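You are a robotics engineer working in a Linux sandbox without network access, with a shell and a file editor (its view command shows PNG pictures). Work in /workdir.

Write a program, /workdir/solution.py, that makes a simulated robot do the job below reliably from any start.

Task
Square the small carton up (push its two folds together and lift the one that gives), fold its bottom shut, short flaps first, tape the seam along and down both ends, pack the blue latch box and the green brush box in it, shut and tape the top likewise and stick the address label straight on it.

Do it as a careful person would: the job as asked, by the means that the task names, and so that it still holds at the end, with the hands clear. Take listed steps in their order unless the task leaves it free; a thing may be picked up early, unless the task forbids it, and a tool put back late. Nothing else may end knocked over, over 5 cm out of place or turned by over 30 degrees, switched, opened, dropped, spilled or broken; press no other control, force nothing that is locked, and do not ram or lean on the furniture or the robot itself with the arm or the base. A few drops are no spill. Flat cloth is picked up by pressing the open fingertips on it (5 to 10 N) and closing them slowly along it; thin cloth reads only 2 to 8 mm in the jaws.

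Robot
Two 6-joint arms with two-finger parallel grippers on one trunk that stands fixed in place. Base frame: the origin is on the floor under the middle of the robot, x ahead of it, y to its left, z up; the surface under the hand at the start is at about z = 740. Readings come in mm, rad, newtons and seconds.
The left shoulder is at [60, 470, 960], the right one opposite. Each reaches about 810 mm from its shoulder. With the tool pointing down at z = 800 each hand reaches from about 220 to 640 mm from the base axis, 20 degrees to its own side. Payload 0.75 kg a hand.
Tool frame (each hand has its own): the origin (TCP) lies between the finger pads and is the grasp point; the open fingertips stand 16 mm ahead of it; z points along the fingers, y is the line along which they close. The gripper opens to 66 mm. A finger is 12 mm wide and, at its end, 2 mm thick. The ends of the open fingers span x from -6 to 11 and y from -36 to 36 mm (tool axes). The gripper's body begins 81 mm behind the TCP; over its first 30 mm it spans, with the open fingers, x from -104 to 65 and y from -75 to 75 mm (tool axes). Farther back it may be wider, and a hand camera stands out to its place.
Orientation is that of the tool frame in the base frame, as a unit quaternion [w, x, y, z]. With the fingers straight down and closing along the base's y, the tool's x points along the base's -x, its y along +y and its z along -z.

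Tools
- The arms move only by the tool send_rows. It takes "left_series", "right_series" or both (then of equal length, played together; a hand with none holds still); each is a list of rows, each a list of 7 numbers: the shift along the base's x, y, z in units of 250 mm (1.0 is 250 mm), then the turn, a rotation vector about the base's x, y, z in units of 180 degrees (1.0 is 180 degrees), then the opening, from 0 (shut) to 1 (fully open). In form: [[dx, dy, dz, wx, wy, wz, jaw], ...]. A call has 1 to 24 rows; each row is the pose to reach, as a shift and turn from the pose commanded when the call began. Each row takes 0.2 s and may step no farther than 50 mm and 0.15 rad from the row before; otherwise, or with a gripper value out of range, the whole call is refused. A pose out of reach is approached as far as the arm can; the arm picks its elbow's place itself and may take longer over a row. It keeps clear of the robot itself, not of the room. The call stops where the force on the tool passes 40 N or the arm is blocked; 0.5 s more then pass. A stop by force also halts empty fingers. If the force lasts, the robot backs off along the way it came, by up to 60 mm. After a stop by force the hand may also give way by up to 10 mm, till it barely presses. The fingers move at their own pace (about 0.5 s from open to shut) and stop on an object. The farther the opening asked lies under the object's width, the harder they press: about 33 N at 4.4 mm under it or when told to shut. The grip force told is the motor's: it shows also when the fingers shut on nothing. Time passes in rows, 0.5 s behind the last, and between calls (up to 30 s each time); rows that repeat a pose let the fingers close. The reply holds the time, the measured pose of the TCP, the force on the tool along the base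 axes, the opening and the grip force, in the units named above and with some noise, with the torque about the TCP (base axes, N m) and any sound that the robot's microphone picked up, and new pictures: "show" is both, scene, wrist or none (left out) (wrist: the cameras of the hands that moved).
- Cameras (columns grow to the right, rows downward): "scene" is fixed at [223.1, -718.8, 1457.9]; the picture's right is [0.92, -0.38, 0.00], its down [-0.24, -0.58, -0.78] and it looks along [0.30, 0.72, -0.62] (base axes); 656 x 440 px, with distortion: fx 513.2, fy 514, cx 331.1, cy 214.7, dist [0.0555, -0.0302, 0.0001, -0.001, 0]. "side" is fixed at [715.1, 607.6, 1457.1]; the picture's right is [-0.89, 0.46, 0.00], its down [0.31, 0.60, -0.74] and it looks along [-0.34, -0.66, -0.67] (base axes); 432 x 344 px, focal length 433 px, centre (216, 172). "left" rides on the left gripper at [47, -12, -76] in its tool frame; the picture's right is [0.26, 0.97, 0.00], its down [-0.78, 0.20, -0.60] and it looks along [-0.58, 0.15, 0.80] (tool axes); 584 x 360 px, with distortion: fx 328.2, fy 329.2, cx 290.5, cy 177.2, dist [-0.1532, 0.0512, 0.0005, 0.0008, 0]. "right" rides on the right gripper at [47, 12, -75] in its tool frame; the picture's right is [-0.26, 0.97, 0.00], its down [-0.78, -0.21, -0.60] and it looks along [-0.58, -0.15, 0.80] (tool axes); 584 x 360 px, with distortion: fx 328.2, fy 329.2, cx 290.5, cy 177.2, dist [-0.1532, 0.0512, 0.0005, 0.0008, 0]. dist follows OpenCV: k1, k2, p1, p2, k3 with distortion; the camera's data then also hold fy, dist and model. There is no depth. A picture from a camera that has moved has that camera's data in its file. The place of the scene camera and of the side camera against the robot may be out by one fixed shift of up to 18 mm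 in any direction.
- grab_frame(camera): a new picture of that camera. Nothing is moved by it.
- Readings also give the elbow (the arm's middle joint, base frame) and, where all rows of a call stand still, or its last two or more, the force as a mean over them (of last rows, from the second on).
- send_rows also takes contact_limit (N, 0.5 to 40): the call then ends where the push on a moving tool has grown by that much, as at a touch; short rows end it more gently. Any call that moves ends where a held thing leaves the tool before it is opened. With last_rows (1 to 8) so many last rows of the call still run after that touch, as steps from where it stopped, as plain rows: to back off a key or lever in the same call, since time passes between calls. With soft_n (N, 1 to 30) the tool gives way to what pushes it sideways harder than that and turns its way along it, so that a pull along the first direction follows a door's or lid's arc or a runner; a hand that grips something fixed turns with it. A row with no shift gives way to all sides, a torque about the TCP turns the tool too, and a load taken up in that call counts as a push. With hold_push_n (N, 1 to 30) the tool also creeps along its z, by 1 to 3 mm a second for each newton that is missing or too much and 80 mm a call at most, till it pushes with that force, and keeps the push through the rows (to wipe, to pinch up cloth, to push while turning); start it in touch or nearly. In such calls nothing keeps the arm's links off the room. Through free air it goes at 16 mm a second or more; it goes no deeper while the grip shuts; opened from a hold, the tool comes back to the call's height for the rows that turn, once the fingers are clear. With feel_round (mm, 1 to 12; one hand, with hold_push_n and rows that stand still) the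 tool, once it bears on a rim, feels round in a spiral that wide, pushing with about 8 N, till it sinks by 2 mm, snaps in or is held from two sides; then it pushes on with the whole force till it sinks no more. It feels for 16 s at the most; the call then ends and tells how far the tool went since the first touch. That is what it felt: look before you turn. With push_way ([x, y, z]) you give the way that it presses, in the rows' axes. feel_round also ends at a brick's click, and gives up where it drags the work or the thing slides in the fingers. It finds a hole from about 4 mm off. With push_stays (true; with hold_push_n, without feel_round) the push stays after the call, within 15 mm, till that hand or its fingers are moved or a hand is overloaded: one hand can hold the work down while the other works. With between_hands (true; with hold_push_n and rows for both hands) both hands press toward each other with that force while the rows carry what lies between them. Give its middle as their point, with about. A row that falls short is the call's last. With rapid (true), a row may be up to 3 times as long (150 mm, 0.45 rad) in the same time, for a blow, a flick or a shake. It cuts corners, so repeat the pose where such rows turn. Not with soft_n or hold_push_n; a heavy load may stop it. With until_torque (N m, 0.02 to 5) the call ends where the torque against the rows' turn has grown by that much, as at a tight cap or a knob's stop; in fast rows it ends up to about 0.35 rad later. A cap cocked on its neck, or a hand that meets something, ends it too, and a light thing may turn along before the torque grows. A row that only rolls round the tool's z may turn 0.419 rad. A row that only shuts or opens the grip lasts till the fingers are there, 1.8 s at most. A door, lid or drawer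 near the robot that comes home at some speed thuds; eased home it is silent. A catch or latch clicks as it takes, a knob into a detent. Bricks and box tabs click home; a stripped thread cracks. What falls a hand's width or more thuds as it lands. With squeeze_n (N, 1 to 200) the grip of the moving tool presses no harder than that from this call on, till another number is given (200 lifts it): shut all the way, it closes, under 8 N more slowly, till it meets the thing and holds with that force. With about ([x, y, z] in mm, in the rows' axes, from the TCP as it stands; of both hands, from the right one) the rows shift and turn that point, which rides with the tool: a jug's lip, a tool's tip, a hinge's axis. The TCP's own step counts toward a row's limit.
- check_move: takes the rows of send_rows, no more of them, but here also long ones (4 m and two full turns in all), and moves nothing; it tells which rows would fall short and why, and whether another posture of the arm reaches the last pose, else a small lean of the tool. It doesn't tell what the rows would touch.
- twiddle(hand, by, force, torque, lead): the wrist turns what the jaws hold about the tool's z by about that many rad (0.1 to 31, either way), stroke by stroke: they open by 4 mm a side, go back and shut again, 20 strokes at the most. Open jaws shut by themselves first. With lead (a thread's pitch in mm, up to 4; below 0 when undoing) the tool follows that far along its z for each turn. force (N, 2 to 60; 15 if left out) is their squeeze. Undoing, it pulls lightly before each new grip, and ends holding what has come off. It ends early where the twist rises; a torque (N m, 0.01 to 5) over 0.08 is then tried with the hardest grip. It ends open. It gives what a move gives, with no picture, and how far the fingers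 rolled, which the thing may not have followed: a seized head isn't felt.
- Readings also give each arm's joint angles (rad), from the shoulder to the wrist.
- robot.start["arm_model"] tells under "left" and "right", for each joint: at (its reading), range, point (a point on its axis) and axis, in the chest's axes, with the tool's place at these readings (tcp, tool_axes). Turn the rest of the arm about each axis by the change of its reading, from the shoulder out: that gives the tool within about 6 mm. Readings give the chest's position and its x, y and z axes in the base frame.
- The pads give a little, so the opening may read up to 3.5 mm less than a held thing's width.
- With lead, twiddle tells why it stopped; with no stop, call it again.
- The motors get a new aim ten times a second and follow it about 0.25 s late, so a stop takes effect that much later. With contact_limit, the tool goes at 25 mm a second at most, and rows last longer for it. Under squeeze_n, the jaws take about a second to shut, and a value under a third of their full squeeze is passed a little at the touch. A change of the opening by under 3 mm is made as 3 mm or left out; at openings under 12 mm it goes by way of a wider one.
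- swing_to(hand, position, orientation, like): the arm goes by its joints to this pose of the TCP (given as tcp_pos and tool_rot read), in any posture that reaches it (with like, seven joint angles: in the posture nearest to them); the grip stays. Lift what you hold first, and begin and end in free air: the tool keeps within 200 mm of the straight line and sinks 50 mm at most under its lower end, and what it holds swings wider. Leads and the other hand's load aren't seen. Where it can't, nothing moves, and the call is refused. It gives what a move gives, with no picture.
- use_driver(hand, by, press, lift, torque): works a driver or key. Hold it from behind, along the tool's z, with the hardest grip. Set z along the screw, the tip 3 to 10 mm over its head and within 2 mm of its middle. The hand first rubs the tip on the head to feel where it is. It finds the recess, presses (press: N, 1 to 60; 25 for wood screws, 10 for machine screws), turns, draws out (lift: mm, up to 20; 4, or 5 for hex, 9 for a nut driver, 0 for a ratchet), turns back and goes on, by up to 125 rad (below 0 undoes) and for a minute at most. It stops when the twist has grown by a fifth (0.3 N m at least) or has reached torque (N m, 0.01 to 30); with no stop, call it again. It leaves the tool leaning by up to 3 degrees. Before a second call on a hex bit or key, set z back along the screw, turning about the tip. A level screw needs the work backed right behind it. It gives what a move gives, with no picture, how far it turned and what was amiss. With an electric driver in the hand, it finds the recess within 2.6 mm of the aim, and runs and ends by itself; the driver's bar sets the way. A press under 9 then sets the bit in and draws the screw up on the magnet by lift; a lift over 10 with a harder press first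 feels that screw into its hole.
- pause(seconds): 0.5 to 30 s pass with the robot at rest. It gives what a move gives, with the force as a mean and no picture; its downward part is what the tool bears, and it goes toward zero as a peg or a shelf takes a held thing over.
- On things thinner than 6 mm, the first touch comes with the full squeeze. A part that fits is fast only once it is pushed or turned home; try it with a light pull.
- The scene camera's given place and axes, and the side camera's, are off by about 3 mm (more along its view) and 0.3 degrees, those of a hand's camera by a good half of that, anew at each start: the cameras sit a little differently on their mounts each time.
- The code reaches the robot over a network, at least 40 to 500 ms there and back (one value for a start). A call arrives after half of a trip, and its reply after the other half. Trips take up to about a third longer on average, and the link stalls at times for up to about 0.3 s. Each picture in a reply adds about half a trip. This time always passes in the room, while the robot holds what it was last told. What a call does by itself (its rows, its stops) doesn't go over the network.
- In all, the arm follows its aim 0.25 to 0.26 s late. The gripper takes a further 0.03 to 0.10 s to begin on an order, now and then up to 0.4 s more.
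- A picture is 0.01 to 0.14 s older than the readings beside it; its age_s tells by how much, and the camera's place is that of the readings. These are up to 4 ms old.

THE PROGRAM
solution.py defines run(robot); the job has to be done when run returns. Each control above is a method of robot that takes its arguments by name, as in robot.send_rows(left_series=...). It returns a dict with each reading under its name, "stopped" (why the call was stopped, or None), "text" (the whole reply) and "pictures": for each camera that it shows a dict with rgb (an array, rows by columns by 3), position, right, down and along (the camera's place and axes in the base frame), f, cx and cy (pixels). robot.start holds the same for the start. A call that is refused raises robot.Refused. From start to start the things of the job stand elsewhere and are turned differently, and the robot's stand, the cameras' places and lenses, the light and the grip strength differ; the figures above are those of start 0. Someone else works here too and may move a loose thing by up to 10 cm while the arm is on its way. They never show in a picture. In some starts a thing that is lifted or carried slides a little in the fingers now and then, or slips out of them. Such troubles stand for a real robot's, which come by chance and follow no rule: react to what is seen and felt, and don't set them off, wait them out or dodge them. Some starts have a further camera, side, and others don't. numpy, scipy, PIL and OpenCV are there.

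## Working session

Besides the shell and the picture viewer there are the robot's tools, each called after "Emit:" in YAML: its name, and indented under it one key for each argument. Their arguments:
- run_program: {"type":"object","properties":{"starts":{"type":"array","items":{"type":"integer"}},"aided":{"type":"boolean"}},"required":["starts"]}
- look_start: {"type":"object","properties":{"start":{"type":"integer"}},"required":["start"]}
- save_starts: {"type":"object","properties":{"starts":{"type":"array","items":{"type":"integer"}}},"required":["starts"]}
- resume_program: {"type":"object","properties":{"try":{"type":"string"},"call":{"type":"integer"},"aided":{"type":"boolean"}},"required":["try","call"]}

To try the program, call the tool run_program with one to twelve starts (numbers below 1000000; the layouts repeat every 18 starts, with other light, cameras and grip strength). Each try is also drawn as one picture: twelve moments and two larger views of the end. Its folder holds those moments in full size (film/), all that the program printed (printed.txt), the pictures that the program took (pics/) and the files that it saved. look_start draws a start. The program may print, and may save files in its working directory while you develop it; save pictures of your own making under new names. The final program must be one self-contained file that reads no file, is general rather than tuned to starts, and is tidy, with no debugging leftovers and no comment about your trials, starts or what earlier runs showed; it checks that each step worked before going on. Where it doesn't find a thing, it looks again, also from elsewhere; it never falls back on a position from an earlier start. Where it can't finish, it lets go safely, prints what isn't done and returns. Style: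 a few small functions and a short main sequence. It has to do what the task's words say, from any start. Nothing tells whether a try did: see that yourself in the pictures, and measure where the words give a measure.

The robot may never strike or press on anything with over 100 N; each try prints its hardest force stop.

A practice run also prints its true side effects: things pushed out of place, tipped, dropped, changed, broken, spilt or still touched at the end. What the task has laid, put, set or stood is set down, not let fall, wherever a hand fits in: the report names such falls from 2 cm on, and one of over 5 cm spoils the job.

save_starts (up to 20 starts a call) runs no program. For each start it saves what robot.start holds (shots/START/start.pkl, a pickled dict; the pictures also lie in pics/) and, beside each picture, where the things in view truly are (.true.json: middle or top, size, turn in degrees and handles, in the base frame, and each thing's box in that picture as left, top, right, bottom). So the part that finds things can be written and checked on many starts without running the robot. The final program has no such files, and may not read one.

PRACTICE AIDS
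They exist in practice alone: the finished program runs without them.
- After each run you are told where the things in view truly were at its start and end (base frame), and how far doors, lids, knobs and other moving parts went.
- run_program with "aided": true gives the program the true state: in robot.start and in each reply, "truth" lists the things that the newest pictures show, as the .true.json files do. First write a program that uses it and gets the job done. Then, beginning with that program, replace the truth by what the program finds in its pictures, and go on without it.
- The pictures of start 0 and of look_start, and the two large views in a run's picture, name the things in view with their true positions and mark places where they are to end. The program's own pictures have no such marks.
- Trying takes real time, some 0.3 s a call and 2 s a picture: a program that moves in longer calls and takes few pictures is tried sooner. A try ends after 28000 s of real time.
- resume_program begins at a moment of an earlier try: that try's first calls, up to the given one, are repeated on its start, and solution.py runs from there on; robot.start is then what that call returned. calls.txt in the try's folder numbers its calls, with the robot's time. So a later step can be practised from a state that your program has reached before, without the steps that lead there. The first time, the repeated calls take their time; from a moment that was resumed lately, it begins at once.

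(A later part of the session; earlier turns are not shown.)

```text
truly, at the end (base frame, mm): small carton middle [445.0, -55.0, 742.0], turned -90.0 degrees; blue latch box middle [569.0, 111.0, 760.0], turned -74.0 degrees; small carton inside top [400.0, -55.0, 818.0], turned -90.0 degrees; green brush box middle [321.0, 248.0, 756.0], turned -106.0 degrees; address label middle [550.0, 220.0, 815.0], turned -90.0 degrees; small carton right bottom flap middle [360.0, -240.0, 744.0], turned to -0.0 degrees (shut 90.0, open 0.0); small carton back bottom flap middle [356.0, -205.0, 751.0], turned to 0.0 degrees (shut 90.0, open 0.0); yellow tape gun middle [459.0, -476.0, 769.0], turned 10.0 degrees; small carton right wall middle [445.0, -240.0, 744.0], turned to 2.0 degrees (shut 90.0, open 0.0); small carton back wall middle [445.0, -205.0, 751.0], turned to 178.0 degrees (shut 90.0, open 0.0); small carton right top flap middle [530.0, -240.0, 744.0], turned to -0.0 degrees (shut 90.0, open 0.0); small carton back top flap middle [534.0, -205.0, 751.0], turned to 0.0 degrees (shut 90.0, open 0.0); label feeder middle [576.0, 220.0, 777.0], turned -90.0 degrees; small carton front bottom flap middle [356.0, -55.0, 742.0], turned to 0.0 degrees (shut 90.0, open 0.0); small carton left bottom flap middle [360.0, -20.0, 748.0], turned to 0.0 degrees (shut 90.0, open 0.0)
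truly, parts that move: small carton left bottom flap turns from 90 (shut) to 0 (open) degrees: 0 at the start, 0 to 0 on the way, 0 at the end; small carton front bottom flap turns from 90 (shut) to 0 (open) degrees: 0 at the start, 0 to 0 on the way, 0 at the end; small carton back bottom flap turns from 90 (shut) to 0 (open) degrees: 0 at the start, 0 to 0 on the way, 0 at the end; small carton left wall turns from 90 (shut) to 0 (open) degrees: 2 at the start, 2 to 2 on the way, 2 at the end; small carton right bottom flap turns from 90 (shut) to 0 (open) degrees: -0 at the start, -0 to -0 on the way, -0 at the end; small carton back wall turns from 90 (shut) to 0 (open) degrees: 178 at the start, 178 to 178 on the way, 178 at the end; small carton right wall turns from 90 (shut) to 0 (open) degrees: 2 at the start, 2 to 2 on the way, 2 at the end; small carton left top flap turns from 90 (shut) to 0 (open) degrees: 0 at the start, 0 to 0 on the way, 0 at the end

start 86: the program ran to its end; ended at 1465 s after 587 calls; force stops 0; side effects: none; picture: runs/058_start86/film.png
truly, at the start (base frame, mm): small carton middle [407.0, -192.0, 742.0], turned -63.0 degrees; blue latch box middle [315.0, 27.0, 760.0], turned -166.0 degrees; small carton inside top [367.0, -213.0, 818.0], turned -63.0 degrees; green brush box middle [440.0, 23.0, 756.0], turned -16.0 degrees; address label middle [573.0, 47.0, 815.0], turned -113.0 degrees; small carton back bottom flap middle [396.0, -366.0, 751.0], turned to 0.0 degrees (shut 90.0, open 0.0); small carton front bottom flap middle [328.0, -233.0, 742.0], turned to 0.0 degrees (shut 90.0, open 0.0); small carton left bottom flap middle [315.0, -200.0, 748.0], turned to 0.0 degrees (shut 90.0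, open 0.0); small carton right bottom flap middle [416.0, -396.0, 744.0], turned to -0.0 degrees (shut 90.0, open 0.0); small carton back wall middle [475.0, -325.0, 751.0], turned to 178.0 degrees (shut 90.0, open 0.0); small carton left top flap middle [466.0, -122.0, 748.0], turned to 0.0 degrees (shut 90.0, open 0.0); small carton left wall middle [391.0, -161.0, 748.0], turned to 2.0 degrees (shut 90.0, open 0.0); small carton right wall middle [492.0, -357.0, 744.0], turned to 2.0 degrees (shut 90.0, open 0.0); label feeder middle [597.0, 37.0, 777.0], turned -113.0 degrees; small carton front top flap middle [486.0, -151.0, 742.0], turned to 0.0 degrees (shut 90.0, open 0.0); small carton back top flap middle [554.0, -285.0, 751.0], turned to 0.0 degrees (shut 90.0, open 0.0)
truly, at the end (base frame, mm): small carton middle [320.0, -150.0, 793.0], turned 134.0 degrees; blue latch box middle [398.0, -71.0, 767.0], turned -136.0 degrees; small carton inside top [375.0, -97.0, 748.0], turned 134.0 degrees; green brush box middle [346.0, -119.0, 763.0], turned 42.0 degrees; address label middle [401.0, -70.0, 845.0], turned -135.0 degrees; small carton front top flap middle [348.0, -123.0, 843.0], turned to 90.1 degrees (shut 90.0, open 0.0); small carton left top flap middle [423.0, -148.0, 836.0], turned to 94.9 degrees (shut 90.0, open 0.0); small carton left wall middle [451.0, -174.0, 792.0], turned to 87.5 degrees (shut 90.0, open 0.0); small carton back top flap middle [398.0, -65.0, 843.0], turned to 90.4 degrees (shut 90.0, open 0.0); small carton left bottom flap middle [423.0, -148.0, 746.0], turned to 89.7 degrees (shut 90.0, open 0.0); small carton front bottom flap middle [348.0, -123.0, 742.0], turned to 89.9 degrees (shut 90.0, open 0.0); small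 carton right top flap middle [323.0, -40.0, 837.0], turned to 93.4 degrees (shut 90.0, open 0.0); yellow tape gun middle [543.0, -545.0, 769.0], turned 21.0 degrees; small carton back wall middle [426.0, -38.0, 792.0], turned to 92.5 degrees (shut 90.0, open 0.0); small carton back bottom flap middle [398.0, -65.0, 742.0], turned to 89.9 degrees (shut 90.0, open 0.0); small carton right wall middle [295.0, -14.0, 792.0], turned to 87.5 degrees (shut 90.0, open 0.0)
truly, parts that move: small carton back bottom flap turns from 90 (shut) to 0 (open) degrees: 0 at the start, -67.5 to 90.4 on the way, 89.9 at the end; small carton front bottom flap turns from 90 (shut) to 0 (open) degrees: 0 at the start, -68.4 to 90.4 on the way, 89.9 at the end; small carton left bottom flap turns from 90 (shut) to 0 (open) degrees: 0 at the start, 0 to 165.4 on the way, 89.7 at the end; small carton right bottom flap turns from 90 (shut) to 0 (open) degrees: -0 at the start, -4 to 163.6 on the way, 89.7 at the end; small carton back wall turns from 90 (shut) to 0 (open) degrees: 178 at the start, 45 to 178 on the way, 92.5 at the end; small carton left top flap turns from 90 (shut) to 0 (open) degrees: 0 at the start, 0 to 163.6 on the way, 94.9 at the end; small carton left wall turns from 90 (shut) to 0 (open) degrees: 2 at the start, 2 to 135 on the way, 87.5 at the end; small carton right wall turns from 90 (shut) to 0 (open) degrees: 2 at the start, 2 to 135 on the way, 87.5 at the end

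start 87: the program ran to its end; ended at 1476 s after 572 calls; force stops 0; side effects: none; picture: runs/058_start87/film.png
truly, at the start (base frame, mm): small carton middle [445.0, -55.0, 742.0], turned -90.0 degrees; blue latch box middle [333.0, 174.0, 760.0], turned 91.0 degrees; small carton inside top [400.0, -55.0, 818.0], turned -90.0 degrees; green brush box middle [441.0, 223.0, 756.0], turned -109.0 degrees; address label middle [550.0, 220.0, 815.0], turned -90.0 degrees; small carton front bottom flap middle [356.0, -55.0, 742.0], turned to 0.0 degrees (shut 90.0, open 0.0); small carton left bottom flap middle [360.0, -20.0, 748.0], turned to 0.0 degrees (shut 90.0, open 0.0); small carton back bottom flap middle [356.0, -205.0, 751.0], turned to 0.0 degrees (shut 90.0, open 0.0); small carton left wall middle [445.0, -20.0, 748.0], turned to 2.0 degrees (shut 90.0, open 0.0); small carton back wall middle [445.0, -205.0, 751.0], turned to 178.0 degrees (shut 90.0, open 0.0); label feeder middle [576.0, 220.0, 777.0], turned -90.0 degrees; small carton left top flap middle [530.0, -20.0, 748.0], turned to 0.0 degrees (shut 90.0, open 0.0); small carton front top flap middle [534.0, -55.0, 742.0], turned to 0.0 degrees (shut 90.0, open 0.0); small carton back top flap middle [534.0, -205.0, 751.0], turned to 0.0 degrees (shut 90.0, open 0.0)
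truly, at the end (base frame, mm): small carton middle [326.0, -152.0, 792.0], turned 135.0 degrees; blue latch box middle [400.0, -70.0, 767.0], turned 42.0 degrees; small carton inside top [380.0, -98.0, 748.0], turned 135.0 degrees; address label middle [405.0, -73.0, 845.0], turned -133.0 degrees; small carton front top flap middle [353.0, -125.0, 843.0], turned to 90.2 degrees (shut 90.0, open 0.0); small carton left top flap middle [429.0, -149.0, 834.0], turned to 97.1 degrees (shut 90.0, open 0.0); yellow tape gun middle [463.0, -480.0, 769.0], turned 11.0 degrees; small carton left wall middle [457.0, -175.0, 792.0], turned to 87.5 degrees (shut 90.0, open 0.0); small carton back top flap middle [403.0, -66.0, 843.0], turned to 90.4 degrees (shut 90.0, open 0.0); small carton left bottom flap middle [429.0, -149.0, 745.0], turned to 89.7 degrees (shut 90.0, open 0.0); small carton front bottom flap middle [353.0, -125.0, 742.0], turned to 90.0 degrees (shut 90.0, open 0.0); small carton right top flap middle [327.0, -43.0, 837.0], turned to 94.0 degrees (shut 90.0, open 0.0); label feeder middle [576.0, 220.0, 777.0], turned -90.0 degrees; small carton back wall middle [430.0, -39.0, 792.0], turned to 92.5 degrees (shut 90.0, open 0.0); small carton right wall middle [299.0, -17.0, 792.0], turned to 87.5 degrees (shut 90.0, open 0.0); small carton back bottom flap middle [403.0, -66.0, 742.0], turned to 90.0 degrees (shut 90.0, open 0.0)
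truly, parts that move: small carton front bottom flap turns from 90 (shut) to 0 (open) degrees: 0 at the start, -66.1 to 90.5 on the way, 90 at the end; small carton left bottom flap turns from 90 (shut) to 0 (open) degrees: 0 at the start, 0 to 166.8 on the way, 89.7 at the end; small carton back bottom flap turns from 90 (shut) to 0 (open) degrees: 0 at the start, -68.6 to 90.4 on the way, 90 at the end; small carton left wall turns from 90 (shut) to 0 (open) degrees: 2 at the start, 2 to 135 on the way, 87.5 at the end; small carton back wall turns from 90 (shut) to 0 (open) degrees: 178 at the start, 45 to 178 on the way, 92.5 at the end; small carton left top flap turns from 90 (shut) to 0 (open) degrees: 0 at the start, 0 to 167 on the way, 97.1 at the end; small carton front top flap turns from 90 (shut) to 0 (open) degrees: 0 at the start, -68.4 to 90.5 on the way, 90.2 at the end; small carton back top flap turns from 90 (shut) to 0 (open) degrees: 0 at the start, -67.1 to 90.4 on the way, 90.4 at the end

start 88: the program ran to its end; ended at 1353 s after 542 calls; force stops 0; side effects: none; picture: runs/058_start88/film.png
truly, at the start (base frame, mm): small carton middle [359.0, -152.0, 742.0], turned -93.0 degrees; blue latch box middle [374.0, 44.0, 760.0], turned -78.0 degrees; small carton inside top [314.0, -149.0, 818.0], turned -93.0 degrees; green brush box middle [449.0, 236.0, 756.0], turned 169.0 degrees; address label middle [546.0, 125.0, 815.0], turned -80.0 degrees; small carton back wall middle [351.0, -301.0, 751.0], turned to 178.0 degrees (shut 90.0, open 0.0); small carton left wall middle [360.0, -117.0, 748.0], turned to 2.0 degrees (shut 90.0, open 0.0); small carton back bottom flap middle [262.0, -297.0, 751.0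], turned to 0.0 degrees (shut 90.0, open 0.0); small carton back top flap middle [439.0, -306.0, 751.0], turned to 0.0 degrees (shut 90.0, open 0.0); small carton front bottom flap middle [270.0, -147.0, 742.0], turned to 0.0 degrees (shut 90.0, open 0.0); small carton front top flap middle [447.0, -156.0, 742.0], turned to 0.0 degrees (shut 90.0, open 0.0); small carton left bottom flap middle [276.0, -112.0, 748.0], turned to 0.0 degrees (shut 90.0, open 0.0); small carton left top flap middle [445.0, -121.0, 748.0], turned to 0.0 degrees (shut 90.0, open 0.0); label feeder middle [572.0, 130.0, 777.0], turned -80.0 degrees; yellow tape gun middle [506.0, -504.0, 769.0], turned 11.0 degrees
truly, at the end (base frame, mm): small carton middle [323.0, -153.0, 793.0], turned 134.0 degrees; blue latch box middle [400.0, -74.0, 767.0], turned 42.0 degrees; small carton inside top [378.0, -100.0, 748.0], turned 134.0 degrees; green brush box middle [349.0, -120.0, 763.0], turned -138.0 degrees; address label middle [406.0, -76.0, 845.0], turned -136.0 degrees; small carton front top flap middle [351.0, -127.0, 843.0], turned to 90.2 degrees (shut 90.0, open 0.0); small carton left top flap middle [427.0, -152.0, 836.0], turned to 94.8 degrees (shut 90.0, open 0.0); small carton left wall middle [454.0, -179.0, 792.0], turned to 87.8 degrees (shut 90.0, open 0.0); yellow tape gun middle [514.0, -508.0, 769.0], turned 11.0 degrees; small carton back top flap middle [403.0, -69.0, 843.0], turned to 90.4 degrees (shut 90.0, open 0.0); small carton left bottom flap middle [426.0, -152.0, 746.0], turned to 89.7 degrees (shut 90.0, open 0.0); small carton front bottom flap middle [350.0, -127.0, 742.0], turned to 89.9 degrees (shut 90.0, open 0.0); small carton right top flap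 middle [327.0, -44.0, 837.0], turned to 93.3 degrees (shut 90.0, open 0.0); small carton back wall middle [430.0, -43.0, 792.0], turned to 92.2 degrees (shut 90.0, open 0.0); small carton back bottom flap middle [403.0, -69.0, 742.0], turned to 89.9 degrees (shut 90.0, open 0.0); small carton right wall middle [300.0, -17.0, 792.0], turned to 87.8 degrees (shut 90.0, open 0.0)
truly, parts that move: small carton back wall turns from 90 (shut) to 0 (open) degrees: 178 at the start, 45 to 178 on the way, 92.2 at the end; small carton left wall turns from 90 (shut) to 0 (open) degrees: 2 at the start, 2 to 135 on the way, 87.8 at the end; small carton back bottom flap turns from 90 (shut) to 0 (open) degrees: 0 at the start, -68.3 to 90.5 on the way, 89.9 at the end; small carton back top flap turns from 90 (shut) to 0 (open) degrees: 0 at the start, -67.5 to 90.4 on the way, 90.4 at the end; small carton front bottom flap turns from 90 (shut) to 0 (open) degrees: 0 at the start, -67.5 to 90.5 on the way, 89.9 at the end; small carton front top flap turns from 90 (shut) to 0 (open) degrees: 0 at the start, -68.8 to 90.5 on the way, 90.2 at the end; small carton left bottom flap turns from 90 (shut) to 0 (open) degrees: 0 at the start, 0 to 165.6 on the way, 89.7 at the end; small carton left top flap turns from 90 (shut) to 0 (open) degrees: 0 at the start, 0 to 163.2 on the way, 94.8 at the end

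start 89: the program ran to its end; ended at 1423 s after 574 calls; force stops 0; side effects: none; picture: runs/058_start89/film.png
truly, at the start (base frame, mm): small carton middle [400.0, -125.0, 742.0], turned -77.0 degrees; blue latch box middle [422.0, 107.0, 760.0], turned 121.0 degrees; small carton inside top [357.0, -135.0, 818.0], turned -77.0 degrees; green brush box middle [515.0, 225.0, 756.0], turned -126.0 degrees; address label middle [633.0, 80.0, 815.0], turned -127.0 degrees; small carton back bottom flap middle [348.0, -291.0, 751.0], turned to 0.0 degrees (shut 90.0, open 0.0); small carton back wall middle [435.0, -270.0, 751.0], turned to 178.0 degrees (shut 90.0, open 0.0); small carton front bottom flap middle [314.0, -145.0, 742.0], turned to 0.0 degrees (shut 90.0, open 0.0); small carton left bottom flap middle [309.0, -110.0, 748.0], turned to 0.0 degrees (shut 90.0, open 0.0); small carton left wall middle [392.0, -90.0, 748.0], turned to 2.0 degrees (shut 90.0, open 0.0); small carton right bottom flap middle [360.0, -324.0, 744.0], turned to -0.0 degrees (shut 90.0, open 0.0); small carton right wall middle [443.0, -305.0, 744.0], turned to 2.0 degrees (shut 90.0, open 0.0); small carton back top flap middle [521.0, -250.0, 751.0], turned to 0.0 degrees (shut 90.0, open 0.0); small carton front top flap middle [487.0, -104.0, 742.0], turned to 0.0 degrees (shut 90.0, open 0.0); small carton left top flap middle [475.0, -71.0, 748.0], turned to 0.0 degrees (shut 90.0, open 0.0); small carton right top flap middle [525.0, -285.0, 744.0], turned to -0.0 degrees (shut 90.0, open 0.0)
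truly, at the end (base frame, mm): small carton middle [345.0, -146.0, 793.0], turned 136.0 degrees; blue latch box middle [416.0, -63.0, 767.0], turned -134.0 degrees; small carton inside top [399.0, -91.0, 748.0], turned 136.0 degrees; green brush box middle [374.0, -114.0, 763.0], turned -135.0 degrees; address label middle [424.0, -66.0, 845.0], turned -133.0 degrees; small carton front top flap middle [372.0, -118.0, 843.0], turned to 90.2 degrees (shut 90.0, open 0.0); small carton left top flap middle [449.0, -141.0, 835.0], turned to 95.7 degrees (shut 90.0, open 0.0); small carton left wall middle [477.0, -167.0, 792.0], turned to 87.8 degrees (shut 90.0, open 0.0); yellow tape gun middle [538.0, -510.0, 769.0], turned 22.0 degrees; small carton back top flap middle [422.0, -59.0, 843.0], turned to 90.4 degrees (shut 90.0, open 0.0); small carton front bottom flap middle [372.0, -119.0, 742.0], turned to 89.9 degrees (shut 90.0, open 0.0); small carton left bottom flap middle [449.0, -141.0, 746.0], turned to 89.7 degrees (shut 90.0, open 0.0); small carton back bottom flap middle [422.0, -59.0, 742.0], turned to 89.9 degrees (shut 90.0, open 0.0); small carton back wall middle [449.0, -32.0, 792.0], turned to 92.2 degrees (shut 90.0, open 0.0)
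truly, parts that move: small carton back bottom flap turns from 90 (shut) to 0 (open) degrees: 0 at the start, -68.6 to 90.5 on the way, 89.9 at the end; small carton back wall turns from 90 (shut) to 0 (open) degrees: 178 at the start, 45 to 178 on the way, 92.2 at the end; small carton front bottom flap turns from 90 (shut) to 0 (open) degrees: 0 at the start, -64.7 to 90.5 on the way, 89.9 at the end; small carton left bottom flap turns from 90 (shut) to 0 (open) degrees: 0 at the start, 0 to 166.8 on the way, 89.7 at the end; small carton left wall turns from 90 (shut) to 0 (open) degrees: 2 at the start, 2 to 135 on the way, 87.8 at the end; small carton right bottom flap turns from 90 (shut) to 0 (open) degrees: -0 at the start, -5 to 160.3 on the way, 89.7 at the end; small carton right wall turns from 90 (shut) to 0 (open) degrees: 2 at the start, 2 to 135 on the way, 87.8 at the end; small carton back top flap turns from 90 (shut) to 0 (open) degrees: 0 at the start, -65.3 to 90.5 on the way, 90.4 at the end

start 90: the program ran to its end; ended at 1738 s after 634 calls; force stops 0; side effects: none; picture: runs/058_start90/film.png
truly, at the start (base frame, mm): blue latch box middle [537.0, 102.0, 760.0], turned -81.0 degrees; small carton inside top [242.0, 14.0, 818.0], turned -87.0 degrees; green brush box middle [317.0, 254.0, 756.0], turned -62.0 degrees; address label middle [548.0, 232.0, 815.0], turned -72.0 degrees; small carton front top flap middle [375.0, 21.0, 742.0], turned to 0.0 degrees (shut 90.0, open 0.0); small carton left top flap middle [370.0, 56.0, 748.0], turned to 0.0 degrees (shut 90.0, open 0.0); small carton back top flap middle [384.0, -128.0, 751.0], turned to 0.0 degrees (shut 90.0, open 0.0); small carton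 left wall middle [285.0, 51.0, 748.0], turned to 2.0 degrees (shut 90.0, open 0.0); small carton back wall middle [295.0, -133.0, 751.0], turned to 178.0 degrees (shut 90.0, open 0.0); small carton right wall middle [297.0, -169.0, 744.0], turned to 2.0 degrees (shut 90.0, open 0.0); label feeder middle [573.0, 240.0, 777.0], turned -72.0 degrees; small carton left bottom flap middle [200.0, 46.0, 748.0], turned to 0.0 degrees (shut 90.0, open 0.0); small carton back bottom flap middle [207.0, -139.0, 751.0], turned to 0.0 degrees (shut 90.0, open 0.0)
truly, at the end (base frame, mm): small carton middle [368.0, -176.0, 793.0], turned 142.0 degrees; blue latch box middle [433.0, -84.0, 767.0], turned -129.0 degrees; small carton inside top [416.0, -116.0, 748.0], turned 142.0 degrees; green brush box middle [387.0, -139.0, 762.0], turned 51.0 degrees; address label middle [439.0, -90.0, 846.0], turned -128.0 degrees; yellow tape gun middle [436.0, -464.0, 769.0], turned 34.0 degrees; small carton front top flap middle [392.0, -146.0, 843.0], turned to 90.1 degrees (shut 90.0, open 0.0); small carton left top flap middle [471.0, -161.0, 835.0], turned to 96.9 degrees (shut 90.0, open 0.0); small carton left wall middle [502.0, -184.0, 793.0], turned to 87.8 degrees (shut 90.0, open 0.0); small carton right top flap middle [357.0, -68.0, 837.0], turned to 93.0 degrees (shut 90.0, open 0.0); small carton back top flap middle [436.0, -82.0, 843.0], turned to 90.4 degrees (shut 90.0, open 0.0); small carton front bottom flap middle [392.0, -147.0, 742.0], turned to 89.9 degrees (shut 90.0, open 0.0); small carton left bottom flap middle [471.0, -161.0, 746.0], turned to 89.7 degrees (shut 90.0, open 0.0); label feeder middle [573.0, 240.0, 777.0], turned -72.0 degrees; small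 carton right wall middle [326.0, -45.0, 793.0], turned to 87.8 degrees (shut 90.0, open 0.0); small carton back bottom flap middle [436.0, -83.0, 742.0], turned to 89.9 degrees (shut 90.0, open 0.0)
truly, parts that move: small carton front top flap turns from 90 (shut) to 0 (open) degrees: 0 at the start, -68.8 to 90.5 on the way, 90.1 at the end; small carton left top flap turns from 90 (shut) to 0 (open) degrees: 0 at the start, 0 to 166.4 on the way, 96.9 at the end; small carton back top flap turns from 90 (shut) to 0 (open) degrees: 0 at the start, -66.6 to 90.4 on the way, 90.4 at the end; small carton left wall turns from 90 (shut) to 0 (open) degrees: 2 at the start, 2 to 135 on the way, 87.8 at the end; small carton back wall turns from 90 (shut) to 0 (open) degrees: 178 at the start, 45 to 178 on the way, 92.2 at the end; small carton right wall turns from 90 (shut) to 0 (open) degrees: 2 at the start, 2 to 135 on the way, 87.8 at the end; small carton left bottom flap turns from 90 (shut) to 0 (open) degrees: 0 at the start, 0 to 167.5 on the way, 89.7 at the end; small carton back bottom flap turns from 90 (shut) to 0 (open) degrees: 0 at the start, -69.1 to 90.5 on the way, 89.9 at the end

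start 91: the program ran to its end; ended at 1530 s after 599 calls; force stops 0; side effects: none; picture: runs/058_start91/film.png
truly, at the start (base frame, mm): small carton middle [438.0, -84.0, 742.0], turned -119.0 degrees; blue latch box middle [360.0, 152.0, 760.0], turned 55.0 degrees; small carton inside top [399.0, -62.0, 818.0], turned -119.0 degrees; green brush box middle [539.0, 93.0, 756.0], turned 82.0 degrees; address label middle [484.0, 229.0, 815.0], turned -72.0 degrees; label feeder middle [509.0, 237.0, 777.0], turned -72.0 degrees; small carton left bottom flap middle [381.0, -12.0, 748.0], turned to 0.0 degrees (shut 90.0, open 0.0); small carton front bottom flap middle [361.0, -41.0, 742.0], turned to 0.0 degrees (shut 90.0, open 0.0); small carton back bottom flap middle [288.0, -172.0, 751.0], turned to 0.0 degrees (shut 90.0, open 0.0); small carton right bottom flap middle [275.0, -205.0, 744.0], turned to -0.0 degrees (shut 90.0, open 0.0); small carton left wall middle [455.0, -53.0, 748.0], turned to 2.0 degrees (shut 90.0, open 0.0); small carton back wall middle [366.0, -215.0, 751.0], turned to 178.0 degrees (shut 90.0, open 0.0); small carton right wall middle [349.0, -246.0, 744.0], turned to 2.0 degrees (shut 90.0, open 0.0); small carton back top flap middle [444.0, -258.0, 751.0], turned to 0.0 degrees (shut 90.0, open 0.0); small carton right top flap middle [423.0, -287.0, 744.0], turned to -0.0 degrees (shut 90.0, open 0.0); small carton left top flap middle [530.0, -94.0, 748.0], turned to 0.0 degrees (shut 90.0, open 0.0)
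truly, at the end (base frame, mm): small carton middle [328.0, -149.0, 792.0], turned 135.0 degrees; blue latch box middle [403.0, -71.0, 767.0], turned 43.0 degrees; small carton inside top [383.0, -95.0, 748.0], turned 135.0 degrees; green brush box middle [354.0, -118.0, 763.0], turned 44.0 degrees; address label middle [407.0, -69.0, 845.0], turned -134.0 degrees; small carton front top flap middle [356.0, -122.0, 843.0], turned to 90.1 degrees (shut 90.0, open 0.0); small carton left top flap middle [432.0, -147.0, 836.0], turned to 95.1 degrees (shut 90.0, open 0.0); label feeder middle [509.0, 237.0, 777.0], turned -72.0 degrees; small carton left wall middle [460.0, -173.0, 792.0], turned to 87.9 degrees (shut 90.0, open 0.0); yellow tape gun middle [464.0, -520.0, 769.0], turned -6.0 degrees; small carton back top flap middle [407.0, -64.0, 843.0], turned to 90.4 degrees (shut 90.0, open 0.0); small carton front bottom flap middle [356.0, -122.0, 742.0], turned to 90.0 degrees (shut 90.0, open 0.0); small carton left bottom flap middle [432.0, -147.0, 745.0], turned to 89.7 degrees (shut 90.0, open 0.0); small carton back wall middle [434.0, -37.0, 792.0], turned to 92.1 degrees (shut 90.0, open 0.0); small carton back bottom flap middle [407.0, -64.0, 742.0], turned to 90.0 degrees (shut 90.0, open 0.0)
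truly, parts that move: small carton left bottom flap turns from 90 (shut) to 0 (open) degrees: 0 at the start, 0 to 164.1 on the way, 89.7 at the end; small carton front bottom flap turns from 90 (shut) to 0 (open) degrees: 0 at the start, -67.2 to 90.5 on the way, 90 at the end; small carton back bottom flap turns from 90 (shut) to 0 (open) degrees: 0 at the start, -68.1 to 90.5 on the way, 90 at the end; small carton right bottom flap turns from 90 (shut) to 0 (open) degrees: -0 at the start, -4.3 to 161.7 on the way, 89.7 at the end; small carton left wall turns from 90 (shut) to 0 (open) degrees: 2 at the start, 2 to 135 on the way, 87.9 at the end; small carton back wall turns from 90 (shut) to 0 (open) degrees: 178 at the start, 45 to 178 on the way, 92.1 at the end; small carton right wall turns from 90 (shut) to 0 (open) degrees: 2 at the start, 2 to 135 on the way, 87.9 at the end; small carton back top flap turns from 90 (shut) to 0 (open) degrees: 0 at the start, -67.2 to 90.5 on the way, 90.4 at the end
solution.py:1940: UserWarning: Optimal rotation is not uniquely or poorly defined for the given sets of vectors.
  R = Rotation.align_vectors(P - P.mean(0), A - A.mean(0))[0].as_matrix()
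```

```bash
cd /workdir && grep -H FAILED runs/058_start*/log.txt; ls runs | tail -15; wc -l src/*.py
```

```text
runs/058_start73/log.txt:FAILED make room : the blue box is not in the fingers
runs/058_start73/log.txt:FAILED tape the bottom : the tape gun has slipped out of the right hand
runs/058_start73/log.txt:FAILED tape the bottom : the tape gun has fallen out of reach
runs/058_start73/log.txt:FAILED tape the bottom : the tape gun has fallen out of reach
runs/058_start73/log.txt:FAILED tape the bottom : the tape gun has fallen out of reach
runs/058_start75/log.txt:FAILED tape the bottom : the tape gun has slipped out of the right hand
runs/058_start75/log.txt:FAILED tape the bottom : an arm is blocked
runs/058_start76/log.txt:FAILED tape the bottom : the tape gun has slipped out of the right hand
runs/058_start76/log.txt:FAILED tape the bottom : the tape gun has fallen out of reach
runs/058_start76/log.txt:FAILED tape the bottom : the roll of tape is not in the fingers
runs/058_start76/log.txt:FAILED tape the bottom : the tape gun has fallen out of reach
runs/058_start79/log.txt:FAILED tape the bottom : the tape gun has slipped out of the right hand
runs/058_start84/log.txt:FAILED square the carton up : the carton does not slide to where the hands can square it up
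runs/058_start84/log.txt:FAILED square the carton up : the carton does not stay square
runs/058_start84/log.txt:FAILED square the carton up : the carton does not stay square
runs/058_start84/log.txt:FAILED square the carton up : the carton does not slide to where the hands can square it up
runs/058_start85/log.txt:FAILED make room : the blue box has slipped out of the left hand
runs/058_start85/log.txt:FAILED make room : the blue box is not in the fingers
runs/058_start85/log.txt:FAILED make room : the blue box does not stay where it is seen
runs/058_start85/log.txt:FAILED make room : the blue box does not stay where it is seen
runs/058_start87/log.txt:FAILED tape the top : the tape gun has slipped out of the right hand
runs/058_start89/log.txt:FAILED make room : the blue box has slipped out of the left hand
runs/058_start90/log.txt:FAILED tape the top : the tape is not cut
057_start81
057_start82
057_start83
058_start73
058_start75
058_start76
058_start79
058_start84
058_start85
058_start86
058_start87
058_start88
058_start89
058_start90
058_start91
  439 src/a_motion.py
  276 src/b_sight.py
  196 src/c_look.py
  326 src/d_plan.py
  663 src/e_job.py
   23 src/f_run.py
 1923 total
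```

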